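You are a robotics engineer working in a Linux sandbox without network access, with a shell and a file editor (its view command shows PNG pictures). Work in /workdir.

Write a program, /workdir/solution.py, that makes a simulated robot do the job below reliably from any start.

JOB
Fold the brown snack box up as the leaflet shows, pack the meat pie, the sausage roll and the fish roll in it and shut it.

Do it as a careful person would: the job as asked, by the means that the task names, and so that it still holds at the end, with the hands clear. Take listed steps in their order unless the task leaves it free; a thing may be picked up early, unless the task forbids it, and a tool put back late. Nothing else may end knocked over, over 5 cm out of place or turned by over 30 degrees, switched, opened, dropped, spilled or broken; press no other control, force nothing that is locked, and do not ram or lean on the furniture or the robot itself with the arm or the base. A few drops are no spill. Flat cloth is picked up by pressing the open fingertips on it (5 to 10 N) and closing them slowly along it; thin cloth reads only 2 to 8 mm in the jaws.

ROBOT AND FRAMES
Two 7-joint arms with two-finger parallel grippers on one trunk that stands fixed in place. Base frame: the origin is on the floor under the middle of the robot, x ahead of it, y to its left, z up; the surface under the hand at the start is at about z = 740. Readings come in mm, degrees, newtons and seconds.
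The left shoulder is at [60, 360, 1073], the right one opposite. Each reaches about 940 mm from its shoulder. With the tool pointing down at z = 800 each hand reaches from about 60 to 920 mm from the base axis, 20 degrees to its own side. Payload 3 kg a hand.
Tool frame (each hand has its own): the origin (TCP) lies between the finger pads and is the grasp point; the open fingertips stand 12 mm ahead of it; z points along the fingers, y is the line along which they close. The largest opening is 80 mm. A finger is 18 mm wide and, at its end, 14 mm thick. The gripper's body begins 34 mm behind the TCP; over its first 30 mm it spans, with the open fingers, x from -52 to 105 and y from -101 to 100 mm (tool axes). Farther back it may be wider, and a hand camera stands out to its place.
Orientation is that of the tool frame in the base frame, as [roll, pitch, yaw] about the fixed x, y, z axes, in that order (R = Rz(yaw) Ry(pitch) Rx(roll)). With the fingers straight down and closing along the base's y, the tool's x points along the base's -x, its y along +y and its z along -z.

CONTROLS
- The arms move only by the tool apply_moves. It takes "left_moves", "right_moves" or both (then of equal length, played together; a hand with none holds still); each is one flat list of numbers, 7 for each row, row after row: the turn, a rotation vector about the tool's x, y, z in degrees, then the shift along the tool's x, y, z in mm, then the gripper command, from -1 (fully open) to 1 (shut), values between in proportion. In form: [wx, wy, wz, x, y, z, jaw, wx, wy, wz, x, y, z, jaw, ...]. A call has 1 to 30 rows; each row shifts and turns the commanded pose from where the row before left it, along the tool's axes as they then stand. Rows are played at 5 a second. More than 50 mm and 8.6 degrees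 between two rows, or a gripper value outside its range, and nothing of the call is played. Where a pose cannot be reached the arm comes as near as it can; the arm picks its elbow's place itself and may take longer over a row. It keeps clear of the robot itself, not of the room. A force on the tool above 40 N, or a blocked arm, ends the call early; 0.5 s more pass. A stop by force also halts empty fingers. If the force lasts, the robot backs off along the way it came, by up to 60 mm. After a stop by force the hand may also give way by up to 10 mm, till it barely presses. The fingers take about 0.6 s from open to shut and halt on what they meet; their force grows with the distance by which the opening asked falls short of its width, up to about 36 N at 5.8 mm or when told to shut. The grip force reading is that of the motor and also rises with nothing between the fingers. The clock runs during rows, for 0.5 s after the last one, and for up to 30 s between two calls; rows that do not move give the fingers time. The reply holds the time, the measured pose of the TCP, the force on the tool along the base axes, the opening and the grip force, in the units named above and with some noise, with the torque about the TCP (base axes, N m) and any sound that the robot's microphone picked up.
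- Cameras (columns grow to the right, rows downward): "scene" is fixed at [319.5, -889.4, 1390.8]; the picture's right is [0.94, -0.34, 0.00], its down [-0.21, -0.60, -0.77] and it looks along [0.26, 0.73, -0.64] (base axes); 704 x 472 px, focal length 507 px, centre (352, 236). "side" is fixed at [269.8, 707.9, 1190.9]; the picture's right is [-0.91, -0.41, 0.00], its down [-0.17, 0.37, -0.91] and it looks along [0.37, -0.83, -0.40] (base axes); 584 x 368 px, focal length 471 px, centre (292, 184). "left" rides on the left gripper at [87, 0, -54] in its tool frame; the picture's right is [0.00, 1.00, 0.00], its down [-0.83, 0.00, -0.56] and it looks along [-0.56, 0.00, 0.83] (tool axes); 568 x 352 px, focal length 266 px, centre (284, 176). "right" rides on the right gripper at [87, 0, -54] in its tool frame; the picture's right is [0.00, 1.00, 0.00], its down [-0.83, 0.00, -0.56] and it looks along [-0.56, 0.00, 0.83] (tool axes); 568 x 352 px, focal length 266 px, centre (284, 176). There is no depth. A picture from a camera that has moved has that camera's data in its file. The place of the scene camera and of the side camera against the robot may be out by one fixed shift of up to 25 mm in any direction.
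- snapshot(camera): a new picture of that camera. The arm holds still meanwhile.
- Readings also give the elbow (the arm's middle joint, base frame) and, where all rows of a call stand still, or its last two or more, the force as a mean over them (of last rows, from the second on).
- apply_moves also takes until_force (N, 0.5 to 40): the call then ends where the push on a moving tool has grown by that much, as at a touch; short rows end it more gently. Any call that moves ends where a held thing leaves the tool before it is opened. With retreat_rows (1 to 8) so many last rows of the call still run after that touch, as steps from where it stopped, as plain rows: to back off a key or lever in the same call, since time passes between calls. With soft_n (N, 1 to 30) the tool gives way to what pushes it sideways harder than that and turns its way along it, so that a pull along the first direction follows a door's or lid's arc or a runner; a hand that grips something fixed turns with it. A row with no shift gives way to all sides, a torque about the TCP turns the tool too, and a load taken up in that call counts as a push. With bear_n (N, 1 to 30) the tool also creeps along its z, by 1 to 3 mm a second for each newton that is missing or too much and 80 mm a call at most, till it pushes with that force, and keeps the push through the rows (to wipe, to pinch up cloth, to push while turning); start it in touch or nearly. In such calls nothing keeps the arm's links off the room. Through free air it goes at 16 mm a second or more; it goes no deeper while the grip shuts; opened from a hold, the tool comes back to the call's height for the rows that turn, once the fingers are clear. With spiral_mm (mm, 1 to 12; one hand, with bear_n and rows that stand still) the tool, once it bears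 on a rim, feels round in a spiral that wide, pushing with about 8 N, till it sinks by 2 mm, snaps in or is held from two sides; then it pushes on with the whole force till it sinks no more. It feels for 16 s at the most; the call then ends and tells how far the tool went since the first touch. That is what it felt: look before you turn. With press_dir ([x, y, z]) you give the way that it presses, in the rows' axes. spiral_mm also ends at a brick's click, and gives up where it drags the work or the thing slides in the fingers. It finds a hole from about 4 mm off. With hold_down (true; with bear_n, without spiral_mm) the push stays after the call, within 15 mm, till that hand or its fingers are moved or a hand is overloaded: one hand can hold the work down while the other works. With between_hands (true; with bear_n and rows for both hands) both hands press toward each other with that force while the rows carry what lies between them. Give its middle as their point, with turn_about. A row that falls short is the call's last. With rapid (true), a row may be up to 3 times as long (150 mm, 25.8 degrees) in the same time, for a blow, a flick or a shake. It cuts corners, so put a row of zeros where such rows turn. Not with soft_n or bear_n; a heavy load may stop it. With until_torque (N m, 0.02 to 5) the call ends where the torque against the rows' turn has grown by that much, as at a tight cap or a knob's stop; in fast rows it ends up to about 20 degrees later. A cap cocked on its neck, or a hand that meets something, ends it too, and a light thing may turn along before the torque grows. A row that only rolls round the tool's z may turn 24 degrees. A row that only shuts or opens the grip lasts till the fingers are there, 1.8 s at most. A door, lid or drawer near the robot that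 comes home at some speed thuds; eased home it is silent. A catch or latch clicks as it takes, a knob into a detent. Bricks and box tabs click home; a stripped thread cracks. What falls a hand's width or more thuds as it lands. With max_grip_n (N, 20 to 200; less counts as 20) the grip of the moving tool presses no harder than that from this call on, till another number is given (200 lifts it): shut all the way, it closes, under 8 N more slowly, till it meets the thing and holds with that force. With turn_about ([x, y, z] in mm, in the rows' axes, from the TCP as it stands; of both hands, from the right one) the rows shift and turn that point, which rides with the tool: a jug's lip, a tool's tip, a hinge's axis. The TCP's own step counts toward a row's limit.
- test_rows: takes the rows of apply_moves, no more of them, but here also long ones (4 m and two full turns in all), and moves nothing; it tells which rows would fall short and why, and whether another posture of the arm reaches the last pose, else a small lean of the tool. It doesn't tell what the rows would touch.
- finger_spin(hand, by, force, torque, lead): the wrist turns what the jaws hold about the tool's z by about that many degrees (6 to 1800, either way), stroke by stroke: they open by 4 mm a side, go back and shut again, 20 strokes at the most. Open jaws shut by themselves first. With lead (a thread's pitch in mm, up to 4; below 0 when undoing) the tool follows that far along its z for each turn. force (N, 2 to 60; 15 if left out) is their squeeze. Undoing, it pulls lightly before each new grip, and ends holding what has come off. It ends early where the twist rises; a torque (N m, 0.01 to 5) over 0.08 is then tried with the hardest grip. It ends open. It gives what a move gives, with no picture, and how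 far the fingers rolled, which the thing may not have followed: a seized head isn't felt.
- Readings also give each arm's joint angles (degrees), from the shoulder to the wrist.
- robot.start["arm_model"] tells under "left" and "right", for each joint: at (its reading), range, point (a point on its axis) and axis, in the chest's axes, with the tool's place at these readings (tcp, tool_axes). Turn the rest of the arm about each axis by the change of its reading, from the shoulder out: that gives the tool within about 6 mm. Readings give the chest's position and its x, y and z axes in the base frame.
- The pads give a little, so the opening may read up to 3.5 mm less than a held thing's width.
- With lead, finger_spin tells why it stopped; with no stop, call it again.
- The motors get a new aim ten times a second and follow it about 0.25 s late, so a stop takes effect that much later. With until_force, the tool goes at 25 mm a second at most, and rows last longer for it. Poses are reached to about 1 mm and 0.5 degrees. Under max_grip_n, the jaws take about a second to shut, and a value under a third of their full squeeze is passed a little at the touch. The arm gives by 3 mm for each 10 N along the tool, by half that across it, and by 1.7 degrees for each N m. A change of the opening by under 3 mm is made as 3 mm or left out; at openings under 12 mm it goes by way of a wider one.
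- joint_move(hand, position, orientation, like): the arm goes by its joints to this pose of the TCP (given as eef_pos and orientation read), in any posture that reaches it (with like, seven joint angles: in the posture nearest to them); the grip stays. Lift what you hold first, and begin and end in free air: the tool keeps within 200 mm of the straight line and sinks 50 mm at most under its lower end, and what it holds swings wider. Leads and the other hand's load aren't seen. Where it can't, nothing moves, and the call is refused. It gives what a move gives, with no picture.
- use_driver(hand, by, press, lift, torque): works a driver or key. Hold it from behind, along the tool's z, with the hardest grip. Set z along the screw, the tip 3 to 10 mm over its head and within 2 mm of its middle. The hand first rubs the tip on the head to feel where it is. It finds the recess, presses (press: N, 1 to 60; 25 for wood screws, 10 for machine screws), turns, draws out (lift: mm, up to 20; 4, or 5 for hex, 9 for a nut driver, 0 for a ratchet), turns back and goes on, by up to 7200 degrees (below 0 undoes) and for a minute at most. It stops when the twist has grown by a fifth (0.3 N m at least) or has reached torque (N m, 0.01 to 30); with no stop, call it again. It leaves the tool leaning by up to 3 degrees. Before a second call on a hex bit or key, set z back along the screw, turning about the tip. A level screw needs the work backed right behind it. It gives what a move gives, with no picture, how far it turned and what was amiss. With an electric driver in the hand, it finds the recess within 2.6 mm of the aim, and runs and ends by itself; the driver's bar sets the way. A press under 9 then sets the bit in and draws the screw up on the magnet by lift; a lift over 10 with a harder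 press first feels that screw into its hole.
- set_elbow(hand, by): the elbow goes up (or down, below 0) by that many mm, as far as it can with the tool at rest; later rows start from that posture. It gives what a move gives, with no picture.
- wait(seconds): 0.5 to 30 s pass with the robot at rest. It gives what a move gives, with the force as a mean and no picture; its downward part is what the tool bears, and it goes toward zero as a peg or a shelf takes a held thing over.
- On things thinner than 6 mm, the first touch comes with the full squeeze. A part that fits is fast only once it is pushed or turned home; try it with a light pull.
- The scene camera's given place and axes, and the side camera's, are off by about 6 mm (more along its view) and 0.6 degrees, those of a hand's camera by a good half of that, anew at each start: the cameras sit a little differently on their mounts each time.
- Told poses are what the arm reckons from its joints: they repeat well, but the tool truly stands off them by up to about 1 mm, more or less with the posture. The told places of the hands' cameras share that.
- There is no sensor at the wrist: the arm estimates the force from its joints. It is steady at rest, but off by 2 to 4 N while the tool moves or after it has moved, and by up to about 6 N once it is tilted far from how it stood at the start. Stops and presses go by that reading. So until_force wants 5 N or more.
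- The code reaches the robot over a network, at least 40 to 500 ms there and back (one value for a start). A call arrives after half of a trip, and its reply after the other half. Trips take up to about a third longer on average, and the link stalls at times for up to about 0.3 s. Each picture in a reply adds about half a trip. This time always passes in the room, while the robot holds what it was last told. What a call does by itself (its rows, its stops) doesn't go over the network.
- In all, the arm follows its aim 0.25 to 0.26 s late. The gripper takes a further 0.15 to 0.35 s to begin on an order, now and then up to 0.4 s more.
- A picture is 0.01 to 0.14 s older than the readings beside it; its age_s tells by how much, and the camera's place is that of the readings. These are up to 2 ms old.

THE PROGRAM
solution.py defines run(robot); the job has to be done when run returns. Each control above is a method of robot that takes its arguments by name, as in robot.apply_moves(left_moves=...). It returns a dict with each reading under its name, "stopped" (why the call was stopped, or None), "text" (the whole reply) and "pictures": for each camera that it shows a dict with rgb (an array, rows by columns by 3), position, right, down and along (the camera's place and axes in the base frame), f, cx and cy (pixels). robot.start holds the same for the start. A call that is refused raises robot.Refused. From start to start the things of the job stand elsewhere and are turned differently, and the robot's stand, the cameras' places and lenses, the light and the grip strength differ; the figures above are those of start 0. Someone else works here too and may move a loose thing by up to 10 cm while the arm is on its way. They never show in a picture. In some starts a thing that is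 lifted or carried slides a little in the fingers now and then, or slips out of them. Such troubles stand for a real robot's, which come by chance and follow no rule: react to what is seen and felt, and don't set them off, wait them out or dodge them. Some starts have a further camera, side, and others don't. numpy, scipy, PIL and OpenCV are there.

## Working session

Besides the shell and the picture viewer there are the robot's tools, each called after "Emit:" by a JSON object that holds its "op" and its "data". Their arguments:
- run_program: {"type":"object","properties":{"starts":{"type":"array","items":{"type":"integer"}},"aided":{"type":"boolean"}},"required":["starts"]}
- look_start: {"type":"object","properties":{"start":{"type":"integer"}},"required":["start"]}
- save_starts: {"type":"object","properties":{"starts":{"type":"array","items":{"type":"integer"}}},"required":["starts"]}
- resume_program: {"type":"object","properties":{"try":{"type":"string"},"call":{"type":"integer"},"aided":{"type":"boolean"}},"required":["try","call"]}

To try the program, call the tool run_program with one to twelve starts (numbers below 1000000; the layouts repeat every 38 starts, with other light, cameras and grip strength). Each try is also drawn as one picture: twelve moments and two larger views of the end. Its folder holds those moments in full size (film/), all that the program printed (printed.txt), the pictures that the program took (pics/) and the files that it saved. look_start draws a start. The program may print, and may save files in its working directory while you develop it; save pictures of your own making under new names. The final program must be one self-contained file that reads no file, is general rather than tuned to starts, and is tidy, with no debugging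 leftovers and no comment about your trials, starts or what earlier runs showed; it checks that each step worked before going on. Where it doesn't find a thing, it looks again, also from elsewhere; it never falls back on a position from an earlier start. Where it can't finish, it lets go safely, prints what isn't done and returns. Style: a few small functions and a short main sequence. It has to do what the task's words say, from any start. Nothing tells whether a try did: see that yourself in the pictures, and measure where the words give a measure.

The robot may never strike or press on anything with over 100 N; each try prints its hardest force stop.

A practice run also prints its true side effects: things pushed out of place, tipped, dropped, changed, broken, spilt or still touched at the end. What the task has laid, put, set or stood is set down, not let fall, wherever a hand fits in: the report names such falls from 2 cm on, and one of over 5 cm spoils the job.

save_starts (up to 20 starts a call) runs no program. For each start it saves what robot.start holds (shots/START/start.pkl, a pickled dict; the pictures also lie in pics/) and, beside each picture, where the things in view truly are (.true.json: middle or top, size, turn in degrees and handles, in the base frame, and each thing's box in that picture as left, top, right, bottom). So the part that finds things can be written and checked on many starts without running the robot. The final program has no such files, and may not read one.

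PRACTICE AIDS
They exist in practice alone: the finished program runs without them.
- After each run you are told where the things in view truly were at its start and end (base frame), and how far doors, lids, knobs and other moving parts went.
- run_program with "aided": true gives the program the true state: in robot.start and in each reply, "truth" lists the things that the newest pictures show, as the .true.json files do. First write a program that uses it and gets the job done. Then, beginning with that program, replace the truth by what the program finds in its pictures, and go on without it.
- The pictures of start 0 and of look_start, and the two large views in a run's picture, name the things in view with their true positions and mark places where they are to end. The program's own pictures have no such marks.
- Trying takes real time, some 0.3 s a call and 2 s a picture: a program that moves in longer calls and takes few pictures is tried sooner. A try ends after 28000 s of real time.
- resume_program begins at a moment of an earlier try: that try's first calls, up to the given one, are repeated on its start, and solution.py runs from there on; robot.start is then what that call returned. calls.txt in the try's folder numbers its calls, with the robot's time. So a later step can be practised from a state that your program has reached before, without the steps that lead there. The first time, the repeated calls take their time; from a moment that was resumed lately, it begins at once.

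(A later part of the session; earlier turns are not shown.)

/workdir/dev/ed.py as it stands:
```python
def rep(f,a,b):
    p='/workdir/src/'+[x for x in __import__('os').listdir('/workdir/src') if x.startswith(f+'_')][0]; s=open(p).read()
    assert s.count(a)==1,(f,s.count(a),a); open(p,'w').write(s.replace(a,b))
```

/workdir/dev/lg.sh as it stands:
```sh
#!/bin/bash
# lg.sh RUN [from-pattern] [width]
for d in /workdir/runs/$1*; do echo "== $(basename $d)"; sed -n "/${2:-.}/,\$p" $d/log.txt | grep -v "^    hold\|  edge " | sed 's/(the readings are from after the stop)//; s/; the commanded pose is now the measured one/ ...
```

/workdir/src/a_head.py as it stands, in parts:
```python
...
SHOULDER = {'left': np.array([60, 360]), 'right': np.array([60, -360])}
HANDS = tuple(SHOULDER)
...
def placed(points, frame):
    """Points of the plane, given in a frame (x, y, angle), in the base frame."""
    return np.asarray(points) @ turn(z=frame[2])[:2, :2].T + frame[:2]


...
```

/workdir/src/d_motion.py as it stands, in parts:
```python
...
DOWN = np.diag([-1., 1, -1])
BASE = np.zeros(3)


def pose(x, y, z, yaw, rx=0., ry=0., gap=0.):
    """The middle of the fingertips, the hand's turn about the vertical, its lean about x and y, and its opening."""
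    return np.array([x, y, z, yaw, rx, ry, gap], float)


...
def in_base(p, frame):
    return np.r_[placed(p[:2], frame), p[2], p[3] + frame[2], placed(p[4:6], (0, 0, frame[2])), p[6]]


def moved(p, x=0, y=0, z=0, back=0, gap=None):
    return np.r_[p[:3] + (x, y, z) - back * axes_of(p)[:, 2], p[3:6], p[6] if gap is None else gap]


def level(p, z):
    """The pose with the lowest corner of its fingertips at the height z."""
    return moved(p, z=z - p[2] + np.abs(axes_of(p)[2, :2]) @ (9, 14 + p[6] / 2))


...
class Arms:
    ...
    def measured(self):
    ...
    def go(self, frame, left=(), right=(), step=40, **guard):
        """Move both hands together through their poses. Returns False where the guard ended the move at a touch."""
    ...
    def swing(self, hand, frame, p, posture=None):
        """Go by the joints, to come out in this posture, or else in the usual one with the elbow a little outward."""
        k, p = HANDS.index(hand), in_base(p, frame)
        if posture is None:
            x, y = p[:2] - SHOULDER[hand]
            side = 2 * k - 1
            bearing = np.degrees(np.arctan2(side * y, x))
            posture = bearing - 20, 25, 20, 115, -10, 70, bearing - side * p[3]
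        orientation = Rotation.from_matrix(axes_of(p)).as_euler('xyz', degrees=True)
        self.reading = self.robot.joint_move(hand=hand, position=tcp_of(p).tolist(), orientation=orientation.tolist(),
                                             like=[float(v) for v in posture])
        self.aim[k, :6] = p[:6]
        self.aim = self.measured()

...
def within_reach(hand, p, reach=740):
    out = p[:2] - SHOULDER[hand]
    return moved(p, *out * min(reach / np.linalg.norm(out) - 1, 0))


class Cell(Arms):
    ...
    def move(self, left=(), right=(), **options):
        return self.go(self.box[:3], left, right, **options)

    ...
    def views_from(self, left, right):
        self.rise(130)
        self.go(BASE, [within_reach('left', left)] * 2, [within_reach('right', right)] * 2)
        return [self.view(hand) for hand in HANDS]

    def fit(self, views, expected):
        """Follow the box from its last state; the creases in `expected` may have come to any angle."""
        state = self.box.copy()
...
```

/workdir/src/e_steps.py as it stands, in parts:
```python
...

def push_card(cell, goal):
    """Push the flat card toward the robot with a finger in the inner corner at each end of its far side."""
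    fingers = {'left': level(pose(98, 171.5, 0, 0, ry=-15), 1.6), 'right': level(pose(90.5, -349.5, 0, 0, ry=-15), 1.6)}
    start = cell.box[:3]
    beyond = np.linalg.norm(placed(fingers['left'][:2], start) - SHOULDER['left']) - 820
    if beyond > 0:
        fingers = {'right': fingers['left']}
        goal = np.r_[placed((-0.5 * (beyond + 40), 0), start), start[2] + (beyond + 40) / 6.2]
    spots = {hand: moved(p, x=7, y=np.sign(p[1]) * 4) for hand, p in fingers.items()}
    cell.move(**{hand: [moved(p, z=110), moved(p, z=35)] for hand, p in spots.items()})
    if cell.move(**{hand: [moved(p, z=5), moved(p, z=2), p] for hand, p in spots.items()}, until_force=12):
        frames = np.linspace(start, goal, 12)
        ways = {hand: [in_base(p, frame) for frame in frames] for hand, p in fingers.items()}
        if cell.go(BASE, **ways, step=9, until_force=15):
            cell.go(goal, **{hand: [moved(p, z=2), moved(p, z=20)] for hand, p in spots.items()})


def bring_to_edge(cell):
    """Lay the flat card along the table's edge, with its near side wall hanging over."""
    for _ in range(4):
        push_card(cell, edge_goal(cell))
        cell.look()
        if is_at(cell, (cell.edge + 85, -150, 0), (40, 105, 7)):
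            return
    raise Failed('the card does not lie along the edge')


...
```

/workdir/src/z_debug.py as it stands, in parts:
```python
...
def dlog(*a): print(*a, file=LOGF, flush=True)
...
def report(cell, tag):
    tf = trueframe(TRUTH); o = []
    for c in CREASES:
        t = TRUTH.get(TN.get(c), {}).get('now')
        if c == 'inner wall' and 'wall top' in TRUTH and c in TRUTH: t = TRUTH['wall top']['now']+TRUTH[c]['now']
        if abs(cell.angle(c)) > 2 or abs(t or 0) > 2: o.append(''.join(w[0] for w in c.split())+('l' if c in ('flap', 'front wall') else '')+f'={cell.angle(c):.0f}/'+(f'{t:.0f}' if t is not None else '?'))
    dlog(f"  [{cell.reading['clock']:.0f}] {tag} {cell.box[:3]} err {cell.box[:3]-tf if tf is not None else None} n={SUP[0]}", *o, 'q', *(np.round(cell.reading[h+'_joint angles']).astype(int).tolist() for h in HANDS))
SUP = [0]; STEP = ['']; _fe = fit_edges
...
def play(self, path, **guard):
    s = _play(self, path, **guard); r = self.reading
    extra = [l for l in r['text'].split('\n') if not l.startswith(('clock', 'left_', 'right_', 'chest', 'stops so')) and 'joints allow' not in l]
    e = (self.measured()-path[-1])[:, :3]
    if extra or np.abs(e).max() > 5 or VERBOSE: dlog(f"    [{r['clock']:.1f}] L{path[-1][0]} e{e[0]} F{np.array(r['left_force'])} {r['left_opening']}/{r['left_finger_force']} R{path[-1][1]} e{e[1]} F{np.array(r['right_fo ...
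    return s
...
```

```bash
cd /workdir; python - <<'EOF'
exec(open('/workdir/dev/ed.py').read())
s=open('/workdir/src/e_steps.py').read()
a=s.index('def push_card'); b=s.index('def bring_to_edge')
s=s[:a]+'''def corner_fingers(start, goal):
    """A finger for an inner corner at each end of the flat card, on the side from which that end has to be pushed."""
    corners = np.array([(98, 171.5), (90.5, -349.5)])
    need = (placed(corners * (0, 1), goal) - placed(corners * (0, 1), start))[:, 0]
    sides = np.where(need + 0.3 * need[::-1] > 0, -1, 1)  # a push at one end swings the other end back
    return {hand: level(pose(side * x, y, 0, 0, ry=-15 * side), 1.6) for hand, side, (x, y) in zip(HANDS, sides, corners)}


def push_card(cell, goal):
    start = cell.box[:3]
    fingers = corner_fingers(start, goal)
    beyond = np.linalg.norm(placed(fingers['left'][:2], start) - SHOULDER['left']) - 820
    if beyond > 0:
        fingers = {'right': fingers['left']}
        goal = np.r_[placed((-0.5 * (beyond + 40), 0), start), start[2] + (beyond + 40) / 6.2]
    spots = {hand: moved(p, *np.sign(p[:2]) * (7, 4)) for hand, p in fingers.items()}
    cell.move(**{hand: [moved(p, z=110), moved(p, z=35), moved(p, z=12)] for hand, p in spots.items()})
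    if cell.move(**{hand: [moved(p, z=5), moved(p, z=2), p] for hand, p in spots.items()}, until_force=12):
        ways = {hand: [in_base(p, frame) for frame in np.linspace(start, goal, 12)] for hand, p in fingers.items()}
        if cell.go(BASE, **ways, step=9, until_force=15):
            cell.go(goal, **{hand: [moved(p, z=2), moved(p, z=20)] for hand, p in spots.items()})


'''+s[b:]
open('/workdir/src/e_steps.py','w').write(s)
rep('d',"""        self.go(BASE, [within_reach('left', left)] * 2, [within_reach('right', right)] * 2)
""","""        self.go(BASE, [within_reach('left', left)] * 2, [within_reach('right', right)] * 2)
        for hand, p in zip(HANDS, self.aim):
            if abs(self.reading[hand + '_joint angles'][2] - ELBOW_OUT) > 10:
                self.swing(hand, BASE, p)
""")
rep('d',"posture = bearing - 20, 25, 20, 115, -10, 70, bearing - side * p[3]","posture = bearing - ELBOW_OUT, 25, ELBOW_OUT, 115, -10, 60, bearing - side * p[3]")
rep('d',"BASE = np.zeros(3)\n","BASE = np.zeros(3)\nELBOW_OUT = 28  # the third joint's angle that keeps the forearms clear of each other\n")
rep('z',"e = (self.measured()-path[-1])[:, :3]\n    if extra or np.abs(e).max() > 5 or VERBOSE: dlog(f\"    [{r['clock']:.1f}] L{path[-1][0]} e{e[0]} F{np.array(r['left_force'])} {r['left_opening']}/{r['left_finger_force']} R{path[-1][1]} e{e[1]} F{np.array(r['right_force'])} {r['right_opening']}/{r['right_finger_force']}\", *extra)",
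"""e = (self.measured()-path[-1])[:, :3]; I = lambda v: ','.join(str(int(round(x))) for x in v); B = self.box[:3]
    loc = lambda p: in_base(moved(p, *-B[:2]), (0, 0, -B[2]))
    if extra or np.abs(e).max() > 7.5 or VERBOSE: dlog(f"    [{r['clock']:.1f}]", *(f"{h[0].upper()} {I(loc(path[-1][k]))} e {I(e[k])} F {I(r[h+'_force'])} {r[h+'_opening']}/{r[h+'_finger_force']:.0f} q {I(np.array(r[h+'_joint angles'])[[0,2,4,6]])} |" for k, h in enumerate(HANDS)), *extra)""")
rep('z',"'q', *(np.round(cell.reading[h+'_joint angles']).astype(int).tolist() for h in HANDS))","'q3', *(int(cell.reading[h+'_joint angles'][2]) for h in HANDS))")
EOF
python mk.py last="roll the inner" tries=2
```

```text
1115 lines
```

Emit:
{"op": "run_program", "data": {"starts": [34,35,22,27], "aided": true}}

```text
start 34: the program ran to its end; ended at 200 s after 99 calls; force stops 0; side effects: none; picture: runs/086_start34/film.png
truly, at the start (base frame, mm): brown snack box middle [677.0, -123.0, 741.0], turned -164.0 degrees; meat pie middle [612.0, 270.0, 753.0], turned 49.0 degrees; brown snack box inside top [677.0, -125.0, 743.0], turned -164.0 degrees; sausage roll middle [723.0, 307.0, 753.0], turned 81.0 degrees; fish roll middle [796.0, 133.0, 752.0], turned 22.0 degrees; brown snack box right side middle [563.0, -156.0, 741.0], turned to 0.0 degrees (shut 90.0, open 0.0); brown snack box right back ear middle [597.0, -274.0, 741.0], turned to 0.0 degrees (shut 90.0, open 0.0); brown snack box right front ear middle [530.0, -38.0, 741.0], turned to -0.0 degrees (shut 90.0, open 0.0); brown snack box back wall middle [711.0, -242.0, 741.0], turned to -0.0 degrees (shut 90.0, open 0.0); brown snack box front wall middle [643.0, -5.0, 741.0], turned to -0.0 degrees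 (shut 90.0, open 0.0); brown snack box right lid wing middle [640.0, -388.0, 741.0], turned to 0.0 degrees (shut 90.0, open 0.0); brown snack box wall top middle [635.0, 24.0, 741.0], turned to -0.0 degrees (shut 90.0, open 0.0); brown snack box inner wall middle [626.0, 52.0, 741.0], turned to -0.0 degrees (shut 90.0, open 0.0); brown snack box lid middle [743.0, -355.0, 741.0], turned to 0.0 degrees (shut 90.0, open 0.0); brown snack box left side middle [790.0, -91.0, 741.0], turned to 0.0 degrees (shut 90.0, open 0.0); brown snack box left back ear middle [824.0, -209.0, 741.0], turned to 0.0 degrees (shut 90.0, open 0.0)
truly, at the end (base frame, mm): brown snack box middle [589.0, -160.0, 742.0], turned -180.0 degrees; meat pie middle [612.0, 270.0, 753.0], turned 49.0 degrees; brown snack box inside top [589.0, -161.0, 743.0], turned -180.0 degrees; sausage roll middle [723.0, 307.0, 753.0], turned 81.0 degrees; fish roll middle [809.0, 250.0, 752.0], turned 90.0 degrees; brown snack box right front ear middle [488.0, -38.0, 767.0], turned to -12.0 degrees (shut 90.0, open 0.0); brown snack box inner wall middle [588.0, 22.0, 750.0], turned to -0.5 degrees (shut 90.0, open 0.0); brown snack box wall top middle [588.0, -7.0, 743.0], turned to 14.1 degrees (shut 90.0, open 0.0); brown snack box right side middle [495.0, -160.0, 768.0], turned to 84.2 degrees (shut 90.0, open 0.0); brown snack box front wall middle [589.0, -36.0, 742.0], turned to 0.6 degrees (shut 90.0, open 0.0); brown snack box lid middle [591.0, -401.0, 741.0], turned to 0.0 degrees (shut 90.0, open 0.0); brown snack box lid flap middle [592.0, -514.0, 742.0], turned to 0.0 degrees (shut 90.0, open 0.0); brown snack box left lid wing middle [699.0, -404.0, 742.0], turned to 1.4 degrees (shut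 90.0, open 0.0); brown snack box right lid wing middle [483.0, -405.0, 741.0], turned to 0.0 degrees (shut 90.0, open 0.0); brown snack box back wall middle [590.0, -283.0, 742.0], turned to -0.0 degrees (shut 90.0, open 0.0); brown snack box right back ear middle [490.0, -282.0, 767.0], turned to -12.0 degrees (shut 90.0, open 0.0)
truly, parts that move: brown snack box right side turns from 90 (shut) to 0 (open) degrees: 0 at the start, 0 to 147 on the way, 84.2 at the end; brown snack box right back ear turns from 90 (shut) to 0 (open) degrees: 0 at the start, -27.9 to 0 on the way, -12 at the end; brown snack box right front ear turns from 90 (shut) to 0 (open) degrees: -0 at the start, -28 to 0.1 on the way, -12 at the end; brown snack box back wall turns from 90 (shut) to 0 (open) degrees: -0 at the start, -2.9 to 12.3 on the way, -0 at the end; brown snack box front wall turns from 90 (shut) to 0 (open) degrees: -0 at the start, -0.2 to 1 on the way, 0.6 at the end; brown snack box right lid wing turns from 90 (shut) to 0 (open) degrees: 0 at the start, 0 to 0 on the way, 0 at the end; brown snack box wall top turns from 90 (shut) to 0 (open) degrees: -0 at the start, -0 to 38.1 on the way, 14.1 at the end; brown snack box inner wall turns from 90 (shut) to 0 (open) degrees: -0 at the start, -0.5 to 8.9 on the way, -0.5 at the end
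Could not fold up the far side: hand out of reach, approached as far as the arm can: row 12 (row 12: the arm is stretched; short by 9.0 mm and 3.0 degrees).
Could not fold up the far side: hand out of reach, approached as far as the arm can: row 12 (row 12: the arm is stretched; short by 9.0 mm and 3.0 degrees).

start 35: the program ran to its end; ended at 503 s after 207 calls; force stops 1, the hardest at 40 N; side effects: none; picture: runs/086_start35/film.png
truly, at the start (base frame, mm): brown snack box middle [633.0, -260.0, 741.0], turned 147.0 degrees; meat pie middle [568.0, 111.0, 753.0], turned -79.0 degrees; brown snack box inside top [632.0, -262.0, 743.0], turned 147.0 degrees; sausage roll middle [712.0, 93.0, 753.0], turned 25.0 degrees; fish roll middle [839.0, 12.0, 752.0], turned 145.0 degrees; brown snack box back wall middle [565.0, -363.0, 741.0], turned to -0.0 degrees (shut 90.0, open 0.0); brown snack box left side middle [731.0, -325.0, 741.0], turned to -0.0 degrees (shut 90.0, open 0.0); brown snack box left back ear middle [663.0, -428.0, 741.0], turned to 0.0 degrees (shut 90.0, open 0.0); brown snack box right side middle [534.0, -195.0, 741.0], turned to 0.0 degrees (shut 90.0, open 0.0); brown snack box right back ear middle [467.0, -297.0, 741.0], turned to 0.0 degrees (shut 90.0, open 0.0); brown snack box front wall middle [701.0, -157.0, 741.0], turned to -0.0 degrees (shut 90.0, open 0.0); brown snack box lid middle [499.0, -461.0, 741.0], turned to 0.0 degrees (shut 90.0, open 0.0); brown snack box left front ear middle [799.0, -223.0, 741.0], turned to -0.0 degrees (shut 90.0, open 0.0); brown snack box wall top middle [717.0, -132.0, 741.0], turned to -0.0 degrees (shut 90.0, open 0.0); brown snack box left lid wing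 middle [588.0, -524.0, 741.0], turned to 0.0 degrees (shut 90.0, open 0.0); brown snack box right front ear middle [602.0, -93.0, 741.0], turned to -0.0 degrees (shut 90.0, open 0.0)
truly, at the end (base frame, mm): brown snack box middle [540.0, -142.0, 742.0], turned 179.0 degrees; meat pie middle [569.0, 251.0, 753.0], turned -90.0 degrees; brown snack box inside top [540.0, -144.0, 743.0], turned 179.0 degrees; sausage roll middle [712.0, 251.0, 753.0], turned 90.0 degrees; fish roll middle [808.0, 252.0, 752.0], turned 91.0 degrees; brown snack box wall top middle [541.0, -48.0, 794.0], turned to 91.2 degrees (shut 90.0, open 0.0); brown snack box right front ear middle [479.0, -48.0, 768.0], turned to 89.6 degrees (shut 90.0, open 0.0); brown snack box front wall middle [541.0, -45.0, 768.0], turned to 89.5 degrees (shut 90.0, open 0.0); brown snack box inner wall middle [541.0, -52.0, 768.0], turned to 88.0 degrees (shut 90.0, open 0.0); brown snack box right side middle [448.0, -140.0, 768.0], turned to 89.3 degrees (shut 90.0, open 0.0); brown snack box lid middle [536.0, -383.0, 741.0], turned to 0.0 degrees (shut 90.0, open 0.0); brown snack box left front ear middle [604.0, -50.0, 768.0], turned to 89.6 degrees (shut 90.0, open 0.0); brown snack box lid flap middle [534.0, -497.0, 742.0], turned to 0.8 degrees (shut 90.0, open 0.0); brown snack box left lid wing middle [643.0, -389.0, 742.0], turned to 1.2 degrees (shut 90.0, open 0.0); brown snack box right lid wing middle [428.0, -385.0, 742.0], turned to 0.1 degrees (shut 90.0, open 0.0); brown snack box left back ear middle [601.0, -242.0, 768.0], turned to 78.8 degrees (shut 90.0, open 0.0)
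truly, parts that move: brown snack box back wall turns from 90 (shut) to 0 (open) degrees: -0 at the start, -2.9 to 13.6 on the way, -0 at the end; brown snack box left side turns from 90 (shut) to 0 (open) degrees: -0 at the start, -0 to 148.1 on the way, 89.2 at the end; brown snack box left back ear turns from 90 (shut) to 0 (open) degrees: 0 at the start, -32.5 to 142.8 on the way, 78.8 at the end; brown snack box right side turns from 90 (shut) to 0 (open) degrees: 0 at the start, 0 to 144.9 on the way, 89.3 at the end; brown snack box right back ear turns from 90 (shut) to 0 (open) degrees: 0 at the start, -23.7 to 144.2 on the way, 79.7 at the end; brown snack box front wall turns from 90 (shut) to 0 (open) degrees: -0 at the start, -2.7 to 92.7 on the way, 89.5 at the end; brown snack box lid turns from 90 (shut) to 0 (open) degrees: 0 at the start, -1.5 to 6.1 on the way, 0 at the end; brown snack box left front ear turns from 90 (shut) to 0 (open) degrees: -0 at the start, -32.5 to 142.2 on the way, 89.6 at the end
Could not roll the inner wall over: stopped in row 5 (right hand): the force on the tool passed its limit at 40 N (the readings are from after the stop); the commanded pose is now the measured one.
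Could not roll the inner wall over: the tabs did not click.

start 22: the program ran to its end; ended at 165 s after 91 calls; force stops 0; side effects: none; picture: runs/086_start22/film.png
truly, at the start (base frame, mm): brown snack box middle [562.0, -247.0, 741.0], turned 180.0 degrees; meat pie middle [485.0, 56.0, 753.0], turned -116.0 degrees; brown snack box inside top [562.0, -249.0, 743.0], turned 180.0 degrees; sausage roll middle [729.0, 5.0, 753.0], turned 107.0 degrees; fish roll middle [621.0, 63.0, 752.0], turned -106.0 degrees; brown snack box back wall middle [562.0, -371.0, 741.0], turned to -0.0 degrees (shut 90.0, open 0.0); brown snack box right side middle [444.0, -247.0, 741.0], turned to 0.0 degrees (shut 90.0, open 0.0); brown snack box right back ear middle [444.0, -370.0, 741.0], turned to 0.0 degrees (shut 90.0, open 0.0); brown snack box left side middle [681.0, -248.0, 741.0], turned to 0.0 degrees (shut 90.0, open 0.0); brown snack box left back ear middle [680.0, -370.0, 741.0], turned to 0.0 degrees (shut 90.0, open 0.0); brown snack box inner wall middle [563.0, -65.0, 741.0], turned to -0.0 degrees (shut 90.0, open 0.0); brown snack box lid middle [562.0, -489.0, 741.0], turned to 0.0 degrees (shut 90.0, open 0.0); brown snack box front wall middle [563.0, -124.0, 741.0], turned to -0.0 degrees (shut 90.0, open 0.0); brown snack box wall top middle [563.0, -94.0, 741.0], turned to -0.0 degrees (shut 90.0, open 0.0); brown snack box right lid wing middle [454.0, -492.0, 741.0], turned to 0.0 degrees (shut 90.0, open 0.0); brown snack box right front ear middle [445.0, -124.0, 741.0], turned to -0.0 degrees (shut 90.0, open 0.0)
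truly, at the end (base frame, mm): brown snack box middle [488.0, -194.0, 742.0], turned -180.0 degrees; meat pie middle [482.0, 255.0, 753.0], turned -90.0 degrees; brown snack box inside top [488.0, -195.0, 743.0], turned -180.0 degrees; sausage roll middle [722.0, 256.0, 753.0], turned 91.0 degrees; fish roll middle [783.0, 132.0, 752.0], turned -90.0 degrees; brown snack box right front ear middle [370.0, -71.0, 742.0], turned to 0.0 degrees (shut 90.0, open 0.0); brown snack box wall top middle [488.0, -40.0, 742.0], turned to -0.1 degrees (shut 90.0, open 0.0); brown snack box front wall middle [488.0, -70.0, 742.0], turned to -0.0 degrees (shut 90.0, open 0.0); brown snack box inner wall middle [488.0, -11.0, 742.0], turned to 0.1 degrees (shut 90.0, open 0.0); brown snack box lid middle [488.0, -435.0, 741.0], turned to 0.0 degrees (shut 90.0, open 0.0); brown snack box lid flap middle [488.0, -548.0, 742.0], turned to 0.1 degrees (shut 90.0, open 0.0); brown snack box right side middle [370.0, -194.0, 742.0], turned to -0.0 degrees (shut 90.0, open 0.0); brown snack box left lid wing middle [596.0, -438.0, 742.0], turned to 0.1 degrees (shut 90.0, open 0.0); brown snack box right lid wing middle [380.0, -438.0, 741.0], turned to 0.0 degrees (shut 90.0, open 0.0); brown snack box back wall middle [488.0, -317.0, 742.0], turned to 0.0 degrees (shut 90.0, open 0.0); brown snack box left front ear middle [606.0, -71.0, 742.0], turned to 0.0 degrees (shut 90.0, open 0.0)
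truly, parts that move: brown snack box back wall turns from 90 (shut) to 0 (open) degrees: -0 at the start, -0 to -0 on the way, 0 at the end; brown snack box right side turns from 90 (shut) to 0 (open) degrees: 0 at the start, 0 to 0 on the way, -0 at the end; brown snack box right back ear turns from 90 (shut) to 0 (open) degrees: 0 at the start, 0 to 0.1 on the way, 0.1 at the end; brown snack box left side turns from 90 (shut) to 0 (open) degrees: 0 at the start, 0 to 0 on the way, 0 at the end; brown snack box left back ear turns from 90 (shut) to 0 (open) degrees: 0 at the start, 0 to 0 on the way, 0 at the end; brown snack box inner wall turns from 90 (shut) to 0 (open) degrees: -0 at the start, -0 to 0.1 on the way, 0.1 at the end; brown snack box lid turns from 90 (shut) to 0 (open) degrees: 0 at the start, 0 to 0 on the way, 0 at the end; brown snack box front wall turns from 90 (shut) to 0 (open) degrees: -0 at the start, -0 to -0 on the way, -0 at the end
Could not fold up the near side: hand out of reach, approached as far as the arm can: row 11 (row 11: joint 4 at its end (1 is at the shoulder); short by 38.0 mm and 8.0 degrees).
Could not fold up the near side: hand out of reach, approached as far as the arm can: row 10 (row 10: joint 4 at its end (1 is at the shoulder); short by 24.0 mm and 6.0 degrees).

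start 27: the program ran to its end; ended at 363 s after 158 calls; force stops 3, the hardest at 46 N; side effects: none; picture: runs/086_start27/film.png
truly, at the start (base frame, mm): brown snack box middle [569.0, -95.0, 741.0], turned -150.0 degrees; meat pie middle [422.0, 224.0, 753.0], turned 30.0 degrees; brown snack box inside top [570.0, -96.0, 743.0], turned -150.0 degrees; sausage roll middle [735.0, 234.0, 753.0], turned 107.0 degrees; fish roll middle [578.0, 320.0, 752.0], turned 176.0 degrees; brown snack box left back ear middle [732.0, -143.0, 741.0], turned to 0.0 degrees (shut 90.0, open 0.0); brown snack box left side middle [672.0, -36.0, 741.0], turned to 0.0 degrees (shut 90.0, open 0.0); brown snack box back wall middle [630.0, -202.0, 741.0], turned to -0.0 degrees (shut 90.0, open 0.0); brown snack box left lid wing middle [784.0, -254.0, 741.0], turned to 0.0 degrees (shut 90.0, open 0.0); brown snack box lid middle [688.0, -304.0, 741.0], turned to 0.0 degrees (shut 90.0, open 0.0); leaflet middle [941.0, -103.0, 873.0], turned -83.0 degrees; brown snack box left front ear middle [611.0, 70.0, 741.0], turned to -0.0 degrees (shut 90.0, open 0.0); brown snack box right back ear middle [527.0, -260.0, 741.0], turned to 0.0 degrees (shut 90.0, open 0.0); brown snack box right side middle [466.0, -153.0, 741.0], turned to 0.0 degrees (shut 90.0, open 0.0); brown snack box front wall middle [508.0, 13.0, 741.0], turned to -0.0 degrees (shut 90.0, open 0.0); brown snack box wall top middle [493.0, 38.0, 741.0], turned to -0.0 degrees (shut 90.0, open 0.0)
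truly, at the end (base frame, mm): brown snack box middle [471.0, -145.0, 742.0], turned 158.0 degrees; meat pie middle [422.0, 224.0, 753.0], turned 30.0 degrees; brown snack box inside top [470.0, -146.0, 743.0], turned 158.0 degrees; sausage roll middle [735.0, 234.0, 753.0], turned 107.0 degrees; fish roll middle [578.0, 320.0, 752.0], turned 176.0 degrees; brown snack box inner wall middle [513.0, -43.0, 804.0], turned to 4.9 degrees (shut 90.0, open 0.0); brown snack box right front ear middle [419.0, 8.0, 765.0], turned to -14.1 degrees (shut 90.0, open 0.0); brown snack box wall top middle [520.0, -24.0, 783.0], turned to 82.5 degrees (shut 90.0, open 0.0); brown snack box front wall middle [514.0, -39.0, 761.0], turned to 47.0 degrees (shut 90.0, open 0.0); brown snack box lid middle [379.0, -368.0, 741.0], turned to 0.0 degrees (shut 90.0, open 0.0); brown snack box right side middle [379.0, -107.0, 767.0], turned to 72.5 degrees (shut 90.0, open 0.0); brown snack box left lid wing middle [477.0, -412.0, 742.0], turned to 1.1 degrees (shut 90.0, open 0.0); brown snack box left front ear middle [567.0, -80.0, 770.0], turned to 82.5 degrees (shut 90.0, open 0.0); brown snack box lid flap middle [335.0, -473.0, 742.0], turned to 0.4 degrees (shut 90.0, open 0.0); brown snack box left back ear middle [493.0, -261.0, 770.0], turned to 78.8 degrees (shut 90.0, open 0.0); brown snack box right lid wing middle [278.0, -330.0, 742.0], turned to 0.5 degrees (shut 90.0, open 0.0)
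truly, parts that move: brown snack box left back ear turns from 90 (shut) to 0 (open) degrees: 0 at the start, -41.9 to 142.8 on the way, 78.8 at the end; brown snack box left side turns from 90 (shut) to 0 (open) degrees: 0 at the start, 0 to 150.4 on the way, 85.2 at the end; brown snack box back wall turns from 90 (shut) to 0 (open) degrees: -0 at the start, -2.8 to 14.3 on the way, -0 at the end; brown snack box left lid wing turns from 90 (shut) to 0 (open) degrees: 0 at the start, 0 to 4.4 on the way, 1.1 at the end; brown snack box lid turns from 90 (shut) to 0 (open) degrees: 0 at the start, -1.5 to 6.4 on the way, 0 at the end; brown snack box left front ear turns from 90 (shut) to 0 (open) degrees: -0 at the start, -41.9 to 142.8 on the way, 82.5 at the end; brown snack box right back ear turns from 90 (shut) to 0 (open) degrees: 0 at the start, -37.7 to 143.2 on the way, 79 at the end; brown snack box right side turns from 90 (shut) to 0 (open) degrees: 0 at the start, 0 to 149.3 on the way, 72.5 at the end
Could not turn in the front ears: stopped in row 10 (right hand): the force on the tool passed its limit at 40 N (the readings are from after the stop); the commanded pose is now the measured one.
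Could not roll the inner wall over: stopped in row 30 (left hand): the force on the tool passed its limit at 40 N (the readings are from after the stop); the commanded pose is now the measured one.
Could not roll the inner wall over: stopped in row 2 (left hand): the force on the tool passed its limit at 46 N (the readings are from after the stop); the commanded pose is now the measured one.
```

```bash
cd /workdir; dev/lg.sh 086 "clear the" 300 | grep -v sight
```

```text
== 086_start22
[31] clear the table
[117] lay the card along the edge
 [136] look [ 488.7 -196. -0. ] err [ 0.5 -2.2 -0. ] n=255 q3 27 38
[136] fold up the near side
 [140.0] L 30,75,10,-180,-12,0,0 e -4,2,130 F 2,0,1 0.0/28 q 9,39,-22,-115 | R -171,5,-13,0,0,-25,0 e 44,-57,168 F -1,2,0 0.0/29 q -28,83,90,-42 | right hand out of reach, approached as far as the arm can: row 11 (row 11: joint 4 at its end (1 is at the shoulder); short by 38.0 mm and 8.0 degrees)
 FAILED hand out of reach, approached as far as the arm can: row 11 (row 11: joint 4 at its end (1 is at the shoulder); short by 38.0 mm and 8.0 degrees)
 [142.0] L 26,85,179,-173,-11,0,24 e -1,0,0 F 1,0,-1 24.1/0 q 6,42,-19,-117 | R -141,-52,192,15,0,-21,24 e 14,0,-36 F -2,2,1 24.1/0 q -28,83,90,-42 | right hand out of reach, approached as far as the arm can: row 3 (row 3: joint 4 at its end (1 is at the shoulder); short by 38.0 mm and 0.0 degrees)
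 [149] look [ 488.5 -196.6 0. ] err [ 0.4 -2.9 -0. ] n=241 ns=5/-0 nfe=-13/0 nbe=-14/? q3 36 2
 [154.0] L 30,75,10,-180,-12,0,0 e -21,12,137 F 0,1,-2 0.0/18 q 8,40,-21,-107 | R -171,5,-13,0,0,-25,0 e 45,-66,175 F 0,0,1 0.0/29 q -31,82,90,-50 | right hand out of reach, approached as far as the arm can: row 10 (row 10: joint 4 at its end (1 is at the shoulder); short by 24.0 mm and 6.0 degrees)
 FAILED hand out of reach, approached as far as the arm can: row 10 (row 10: joint 4 at its end (1 is at the shoulder); short by 24.0 mm and 6.0 degrees)
 [155.8] L 9,94,187,-165,-10,0,24 e -1,1,0 F 0,3,-1 24.1/0 q 4,43,-17,-109 | R -138,-61,200,21,0,-19,24 e 12,1,-33 F -2,1,0 24.1/0 q -31,82,90,-49 | right hand out of reach, approached as far as the arm can: row 3 (row 3: joint 4 at its end (1 is at the shoulder); short by 35.0 mm and 0.0 degrees)
 [164] look [ 488.2 -196.5 0. ] err [ 0.1 -2.7 -0. ] n=244 ns=15/-0 nfe=-2/0 nbe=-12/? q3 46 1
== 086_start27
[28] clear the table
[33] lay the card along the edge
 [60] look [ 492.6 -101.8 -0.1] err [ 1.2 -1.4 0.2] n=265 q3 14 12
[60] fold up the near side
 [91] look [ 497. -102.6 1.2] err [ 1.1 -1.3 0. ] n=289 ns=85/85 nfe=-15/-16 nbe=-17/-16 q3 21 -1
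[91] loosen the crease of the inner wall
 [114] look [ 495.3 -103.3 1.4] err [ 1.7 -1.6 -0.1] n=273 iw=17/17 ns=85/85 nfe=-15/-16 nbe=-17/-16 q3 22 -3
[114] fold up the far side
 [139] look [ 496.1 -102.3 1.6] err [ 1.5 -1.7 0.1] n=275 iw=17/17 ns=85/85 nfe=-15/-16 nbe=-17/-16 fs=17/? q3 23 0
 [167] look [ 495.1 -103. 1.1] err [ 1.3 -1.7 -0. ] n=276 iw=16/17 ns=85/85 nfe=-15/-16 nbe=-17/? fs=85/? ffe=-18/-18 fbe=-18/-18 q3 24 1
[167] turn in the front ears
 [198.1] L -71,53,25,-51,0,0,0 e 11,82,1 F 2,-2,1 7.7/38 q 92,-44,54,57 | R 0,-180,-2,90,0,0,0 e 2,-2,7 F -1,2,4 10.1/0 q 6,2,-6,-76 | stopped in row 10 (right hand): the force on the tool passed its limit at 40 N 
 FAILED stopped in row 10 (right hand): the force on the tool passed its limit at 40 N 
 [209] look [ 474.7 -130. -20.1] err [ 0.7 -1.6 -0.1] n=226 iw=17/17 ns=85/85 nfe=80/-6 nbe=-17/? fs=73/? ffe=80/79 fbe=-18/-18 q3 -2 0
 [216] look [ 475. -129.5 -20.1] err [ 1.1 -1.2 -0.1] n=207 iw=17/17 ns=85/85 nfe=80/-6 nbe=-17/? fs=73/? ffe=78/79 fbe=-19/-18 q3 -4 0
[216] turn in the back ears
 [262] look [ 474.3 -127.9 -20.3] err [ 0.9 -1.2 0. ] n=193 iw=17/17 ns=86/85 nfe=80/-9 nbe=80/? fs=85/? ffe=78/79 fbe=80/79 q3 2 19
[262] fold the inner wall
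 [292] look [ 475.2 -127. -20.5] err [ 1.8 -0.3 -0.1] n=236 iw=84/83 ns=85/85 nfe=80/-9 nbe=80/? fs=86/? ffe=78/81 fbe=80/79 q3 0 3
[292] raise the front wall
 [318] look [ 474.4 -127.5 -20.8] err [ 0.5 -1.3 -0.2] n=212 fwl=44/46 iw=81/79 ns=78/77 nfe=80/-17 nbe=80/? fs=83/? ffe=78/81 fbe=80/79 q3 -6 1
[318] roll the inner wall over
 [332.2] L 0,78,38,0,-6,0,36 e 7,3,20 F 1,1,1 35.8/0 q 53,-11,26,2 | R 0,-230,-1,90,10,0,0 e 1,-3,6 F 1,-1,0 0.0/30 q 14,-2,88,-144 | stopped in row 30 (left hand): the force on the tool passed its limit at 40 N 
 FAILED stopped in row 30 (left hand): the force on the tool passed its limit at 40 N 
 [340] look [ 477. -122.3 -21.3] err [ 6.2 18.7 -0.1] n=162 fwl=66/46 iw=179/84 ns=74/69 nfe=78/-12 nbe=80/? fs=83/? ffe=80/82 fbe=80/79 q3 -7 -2
 [354.2] L 0,78,38,0,-6,0,36 e 2,1,17 F -6,13,34 35.6/0 q 54,-12,26,0 | R 0,-230,-1,90,10,0,0 e 1,-1,6 F 1,-1,18 0.0/26 q 20,-6,89,-143 |
 [355.0] L 0,94,15,0,0,0,7 e -3,-17,41 F -1,0,6 36.4/0 q 55,-13,27,0 | R 0,-230,-1,90,10,0,0 e 1,-3,6 F 0,-2,3 0.0/28 q 20,-6,89,-143 | stopped in row 2 (left hand): the force on the tool passed its limit at 46 N 
 FAILED stopped in row 2 (left hand): the force on the tool passed its limit at 46 N 
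 [363] look [ 477.8 -128.2 -22.7] err [ 7.2 16.8 -0.4] n=190 fwl=62/47 iw=82/87 ns=73/72 nfe=77/-14 nbe=80/? fs=85/? ffe=81/82 fbe=80/79 q3 -11 -4
== 086_start34
[30] clear the table
[61] lay the card along the edge
 [79] look [ 642.9 -106.3 -0.1] err [-0.3 -1.1 -0.1] n=260 q3 34 1
[79] fold up the near side
 [114] look [ 649. -107.6 1.8] err [-0.1 -2.3 0. ] n=285 ns=83/84 nfe=-12/-12 nbe=-13/-12 q3 36 28
[114] loosen the crease of the inner wall
 [125] look [ 590.3 -162.4 0.2] err [-0.1 -2.8 -0.1] n=205 ns=83/84 nfe=-12/-12 nbe=-13/-12 q3 36 26
 [150] look [ 589.5 -162.3 0.2] err [-0.2 -2.7 -0. ] n=199 iw=16/14 ns=83/84 nfe=-12/-12 nbe=-13/-12 q3 35 22
[150] fold up the far side
 [174] look [ 589.2 -162.2 0.4] err [-0.1 -2.5 0.1] n=202 iw=16/14 ns=83/84 nfe=-12/-12 nbe=-13/-12 fs=16/? q3 35 22
 [178.5] L -25,35,10,0,-12,0,0 e 0,1,122 F -1,0,2 0.0/26 q 26,18,-3,43 | R 169,-35,6,180,0,25,0 e -5,-6,132 F 1,-1,0 0.0/19 q 4,27,-19,-162 | right hand out of reach, approached as far as the arm can: row 12 (row 12: the arm is stretched; short by 9.0 mm and 3.0 degrees)
 FAILED hand out of reach, approached as far as the arm can: row 12 (row 12: the arm is stretched; short by 9.0 mm and 3.0 degrees)
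 [180.2] L -25,44,171,0,-12,0,24 e 0,0,0 F 1,0,1 24.1/0 q 25,19,-2,42 | R 180,-41,175,178,0,24,24 e -16,0,-34 F 1,-1,-1 24.1/0 q 4,27,-19,-162 | right hand out of reach, approached as far as the arm can: row 3 (row 3: the arm is stretched; short by 38.0 mm and 0.0 degrees)
 [186] look [ 589. -162.3 0.3] err [-0.4 -2.7 0. ] n=200 iw=16/14 ns=83/84 nfe=-12/-12 nbe=-13/-12 fs=17/? q3 33 25
 [191.1] L -25,35,10,0,-12,0,0 e 0,0,123 F 0,0,2 0.0/24 q 27,17,-2,42 | R 169,-35,6,180,0,25,0 e -6,-6,131 F 2,1,-2 0.0/27 q 4,32,-24,-161 | right hand out of reach, approached as far as the arm can: row 12 (row 12: the arm is stretched; short by 9.0 mm and 3.0 degrees)
 FAILED hand out of reach, approached as far as the arm can: row 12 (row 12: the arm is stretched; short by 9.0 mm and 3.0 degrees)
 [193.8] L -25,43,172,0,-12,0,24 e 0,0,0 F 1,0,1 24.1/0 q 26,18,-1,41 | R 180,-41,174,178,0,24,24 e -16,-3,-33 F 2,0,0 24.1/0 q 4,22,-15,-162 | right hand out of reach, approached as far as the arm can: row 3 (row 3: the arm is stretched; short by 37.0 mm and 0.0 degrees)
 [200] look [ 589.4 -162.2 0.3] err [ 0.1 -2.6 0.1] n=205 iw=16/14 ns=83/84 nfe=-12/-12 nbe=-13/-12 fs=16/? q3 31 29
== 086_start35
[29] clear the table
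 [69.6] L -128,341,2,59,0,0,35 e 0,0,0 F 1,0,1 35.0/2 q 22,0,0,48 | R 86,-242,220,123,0,0,80 e 0,0,0 F 1,1,1 80.0/0 q -60,44,-6,-102 | stopped in row 1 (left hand): the held thing left the tool
[110] lay the card along the edge
 [130] look [ 559.9 -237.8 -14.8] err [-0.7 -1.9 -0.1] n=209 q3 32 22
 [149] look [ 590.5 -194.3 -0.5] err [-0.8 -0.5 -0. ] n=249 q3 31 25
[149] fold up the near side
 [179] look [ 597.5 -195. 1.7] err [-0.1 -1.4 0.2] n=288 ns=82/83 nfe=-9/-9 nbe=-10/-9 q3 30 25
[179] loosen the crease of the inner wall
 [191] look [ 541.1 -136.4 0.6] err [ 0. -1.2 0. ] n=209 ns=82/83 nfe=-9/-9 nbe=-10/-9 q3 38 27
 [217] look [ 540.3 -136.5 0.7] err [-0.6 -1.5 0.1] n=207 iw=15/15 ns=82/83 nfe=-9/-10 nbe=-10/-9 q3 21 23
[217] fold up the far side
 [241] look [ 540.8 -135.9 0.7] err [-0.1 -1.1 0.1] n=209 iw=15/15 ns=82/83 nfe=-9/-10 nbe=-10/-9 fs=17/? q3 23 22
 [270] look [ 538.9 -136.7 -0.3] err [-0.4 -1.4 0.1] n=190 iw=15/15 ns=82/83 nfe=-9/-10 nbe=-10/? fs=85/? ffe=-14/-14 fbe=-14/-14 q3 24 23
[270] turn in the front ears
 [318] look [ 538.8 -139. 0.7] err [ 0.1 -1.4 -0.2] n=190 iw=17/15 ns=82/83 nfe=80/80 nbe=-10/? fs=86/? ffe=79/79 fbe=-13/-14 q3 -5 25
[318] turn in the back ears
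 [368] look [ 539.1 -139.3 -0.7] err [ 0.3 -1. 0.1] n=194 iw=17/15 ns=82/84 nfe=80/80 nbe=80/? fs=86/? ffe=79/79 fbe=80/79 q3 -3 2
[368] fold the inner wall
 [398] look [ 540.2 -138.8 -0.9] err [ 0.9 -0.1 0.2] n=227 iw=83/82 ns=82/83 nfe=80/82 nbe=80/? fs=86/? ffe=79/80 fbe=80/79 q3 44 3
[398] raise the front wall
 [413.0] L 0,62,77,0,29,0,0 e 2,1,8 F -1,7,15 3.8/38 q 40,11,-29,60 | R 0,-230,-2,90,10,0,0 e 2,-2,7 F -2,-5,14 0.0/27 q -8,7,25,-115 |
 [424] look [ 539.7 -142. -0.7] err [-0.1 -0.8 0.1] n=207 fwl=49/50 iw=78/76 ns=82/81 nfe=80/81 nbe=80/? fs=83/? ffe=79/80 fbe=80/79 q3 36 1
[424] roll the inner wall over
 [448.0] L 0,92,13,0,0,0,34 e 0,1,1 F 0,0,0 9.0/38 q 37,3,-4,42 | R 0,-230,-1,90,10,0,0 e 1,-1,6 F 0,0,2 0.0/30 q -9,7,23,-114 | stopped in row 5 (right hand): the force on the tool passed its limit at 40 N 
 FAILED stopped in row 5 (right hand): the force on the tool passed its limit at 40 N 
 [450.5] L 0,94,54,0,-1,0,46 e 0,0,-1 F -2,0,-1 46.0/0 q 37,4,-3,42 | R 1,-238,44,90,10,0,24 e 0,0,0 F 1,1,-1 24.0/0 q -9,6,21,-112 | heard: click, click
 [457] look [ 538.4 -141.2 -0.9] err [-0.4 0. -0.2] n=236 fwl=87/90 iw=177/179 ns=82/89 nfe=80/90 nbe=80/? fs=89/? ffe=79/90 fbe=80/79 q3 18 2
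 FAILED the tabs did not click
 [502] look [ 540.5 -141.7 -1.1] err [ 0.9 -0.1 -0.2] n=242 fwl=88/90 iw=177/179 ns=82/89 nfe=81/90 nbe=80/? fs=91/? ffe=80/90 fbe=80/79 q3 42 1
```

```bash
cd /workdir; cat dev/kin.py | head -60; cat dev/edges.txt | head -50 | tr '\n' ';'; cat dev/lay.py
```

```text
import numpy as np, pickle
from scipy.spatial.transform import Rotation as Rot
from scipy.optimize import least_squares
exec(open('/workdir/dev/lib0.py').read())
exec(open('/workdir/dev/lib1.py').read())
S = pickle.load(open('/workdir/shots/18/start.pkl','rb')); M = S['arm_model']; CH = np.array([0,0,1073.])
def fk(h, q):
    m = M[h]; R = np.eye(3); t = np.zeros(3); pts = []
    for i in range(7):
        p = np.array(m['point'][i]); pts.append(R@p+t+CH)
        Q = rot(m['axis'][i], q[i]-m['at'][i]); t = t + R@(p-Q@p); R = R@Q
    return R@np.array(m['tool_axes']).T, R@np.array(m['tcp'])+t+CH, pts
def ik(h, R, p, q0, elbow=None, w=0.01):
    lo, hi = np.array(M[h]['range']).T
    def f(q):
        R1, p1, pts = fk(h, q)
        return np.r_[p1-p, 300*Rot.from_matrix(R.T@R1).as_rotvec(), w*(q-q0) if elbow is None else 0.02*(pts[3]-elbow)]
    r = least_squares(f, np.clip(q0, lo+1, hi-1), bounds=(lo, hi))
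    return r.x, np.linalg.norm(r.fun[:6]), fk(h, r.x)[2]
def world(F, R, p):
    Q = rot('z', F[2]); R = Q@R
    return R, Q@np.array(p, float)+[F[0], F[1], 740]-12*R[:,2]
def skel(h,q):
    R,p,P=fk(h,q); z=R[:,2]
    return {'fore':(P[3],P[4]),'l6':(P[4],p-207*z),'l7':(p-207*z,p-100*z),'hand':(p-65*z-70*R[:,1],p-65*z+70*R[:,1]),'fing':(p-40*z,p+12*z),'cam':(p+R@[87,0,-66],)*2,'blk':(p+R@[-40,0,-70],)*2}
def dist(a,b):
    t=np.linspace(0,1,21)[:,None]; A=a[0]+t*(a[1]-a[0]); B=b[0]+t*(b[1]-b[0]); return np.linalg.norm(A[:,None]-B[None],axis=2).min()
def axes(h,q):
    m = M[h]; R = np.eye(3); out=[]
    for i in range(7):
        out.append(R@np.array(m['axis'][i])); R = R@rot(m['axis'][i], q[i]-m['at'][i])
    return out
skel0 = skel
def skel(h,q):
    S_=skel0(h,q); w=S_['l6'][0]; a=axes(h,q)[5]*(-1 if h=='left' else 1); e=S_['fore'][0]
    S_['bulge']=(w+80*a, w+80*a+0.45*(e-w)); return S_
def near(A,B,n=4): return sorted((round(dist(A[i],B[j])),'L'+i,'R'+j) for i in A for j in B if i in ('bulge','fore','l6') or j in ('bulge','fore','l6'))[:n]
0 edge 394 far 1192 y -800 496 box [600.0, -181.0] -5.0 gap 206.0;1 edge 436 far 1246 y -800 442 box [583.0, -241.0] -18.0 gap 147.0;2 edge 382 far 1192 y -800 544 box [560.0, -159.0] -6.0 gap 178.0;3 edge 352 far 1174 y -800 472 box [597.0, -207.0] -8.0 gap 245.0;4 edge 430 far 1246 y -788 640 box [623.0, -110.0] -31.0 gap 193.0;5 edge 376 far 1174 y -734 634 box [650.0, 5.0] -31.0 gap 274.0;6 edge 430 far 1234 y -800 520 box [640.0, -184.0] -4.0 gap 210.0;7 edge 388 far 1180 y -800 568 box [631.0, -149.0] 17.0 gap 243.0;8 edge 370 far 1186 y -800 490 box [568.0, -195.0] 28.0 gap 198.0;9 edge 388 far 1186 y -722 658 box [593.0, -34.0] 4.0 gap 205.0;10 edge 430 far 1222 y -740 646 box [720.0, -16.0] 7.0 gap 290.0;11 edge 364 far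 1180 y -776 598 box [520.0, -19.0] 2.0 gap 156.0;12 edge 370 far 1192 y -800 550 box [613.0, -153.0] 6.0 gap 243.0;13 edge 382 far 1174 y -776 616 box [584.0, -54.0] -9.0 gap 202.0;14 edge 340 far 1192 y -794 610 box [586.0, 43.0] 13.0 gap 246.0;15 edge 382 far 1186 y -800 502 box [532.0, -201.0] 10.0 gap 150.0;16 edge 418 far 1240 y -800 460 box [600.0, -291.0] -2.0 gap 182.0;17 edge 436 far 1246 y -794 604 box [584.0, -113.0] -17.0 gap 148.0;18 edge 358 far 1174 y -788 544 box [546.0, -108.0] 0.0 gap 188.0;19 edge 376 far 1168 y -800 490 box [621.0, -155.0] 12.0 gap 245.0;20 edge 382 far 1198 y -800 586 box [594.0, -205.0] 5.0 gap 212.0;21 edge 424 far 1240 y -800 574 box [662.0, -133.0] 7.0 gap 238.0;22 edge 370 far 1186 y -800 448 box [562.0, -247.0] 0.0 gap 192.0;23 edge 478 far 1246 y -794 616 box [655.0, -108.0] -29.0 gap 177.0;24 edge 400 far 1228 y -782 622 box [636.0, -60.0] -19.0 gap 236.0;25 edge 358 far 1186 y -758 670 box [573.0, -126.0] -12.0 gap 215.0;26 edge 418 far 1228 y -800 490 box [670.0, -176.0] 15.0 gap 252.0;27 edge 376 far 1174 y -734 592 box [569.0, -95.0] 30.0 gap 193.0;28 edge 472 far 1246 y -800 508 box [732.0, -231.0] -1.0 gap 260.0;29 edge 346 far 1174 y -782 640 box [593.0, -100.0] -7.0 gap 247.0;30 edge 454 far 1246 y -746 688 box [655.0, -61.0] -16.0 gap 201.0;31 edge 478 far 1246 y -800 544 box [652.0, -130.0] -1.0 gap 174.0;32 edge 478 far 1246 y -704 676 box [623.0, -52.0] -19.0 gap 145.0;33 edge 424 far 1222 y -800 544 box [588.0, -87.0] -11.0 gap 164.0;34 edge 514 far 1246 y -800 550 box [677.0, -123.0] 16.0 gap 163.0;35 edge 448 far 1246 y -800 400 box [633.0, -260.0] -33.0 gap 185.0;36 edge 406 far 1222 y -800 598 box [660.0, -168.0] -17.0 gap 254.0;37 edge 412 far 1222 y -800 550 box [641.0, -150.0] 1.0 gap 229.0;import json,glob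,numpy as np,cv2
from PIL import Image
def R(d): d=np.radians(d); return np.array([[np.cos(d),-np.sin(d)],[np.sin(d),np.cos(d)]])
half=np.array([(0,212),(88,209),(91,152),(143,152),(144.7,-152),(88,-152),(130,-205),(130,-308),(81,-332),(71,-377),(0,-377)])
out=np.vstack([half,half[::-1]*[-1,1]])
def layout(s):
    T={}
    for f in glob.glob(f'/workdir/shots/{s}/pics/*.true.json'):
        for t in json.load(open(f))['things']: T[t['name']]=t
    return T
if __name__=='__main__':
    sc=0.2; W=int(1200*sc); H=int(800*sc)
    big=np.full((H*6,W*7,3),255,np.uint8)
    for s in range(38):
        T=layout(s); im=np.full((H,W,3),235,np.uint8)
        def px(P): P=np.array(P); return np.stack([(450-P[:,1])*sc,(1100-P[:,0])*sc],1).astype(np.int32)
        B=T['brown snack box']
        cv2.fillPoly(im,[px(out@R(B['yaw']-180).T+B['centre'][:2])],(190,150,100))
        cv2.polylines(im,[px(out+[550,-100])],True,(0,0,255))
        for n,c in (('meat pie',(220,180,0)),('sausage roll',(200,60,0)),('fish roll',(0,150,0)),('leaflet',(90,90,90))):
            if n in T:
                t=T[n]; q=np.array([(1,1),(1,-1),(-1,-1),(-1,1)])*np.array(t['size'][:2])/2
                cv2.fillPoly(im,[px(q@R(t['yaw']).T+t['centre'][:2])],c)
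        cv2.putText(im,str(s),(2,14),0,0.5,(0,0,0)); cv2.rectangle(im,(0,0),(W-1,H-1),(0,0,0))
        big[(s//7)*H:(s//7+1)*H,(s%7)*W:(s%7+1)*W]=im
    Image.fromarray(big).save('/workdir/dev/t.png')
```

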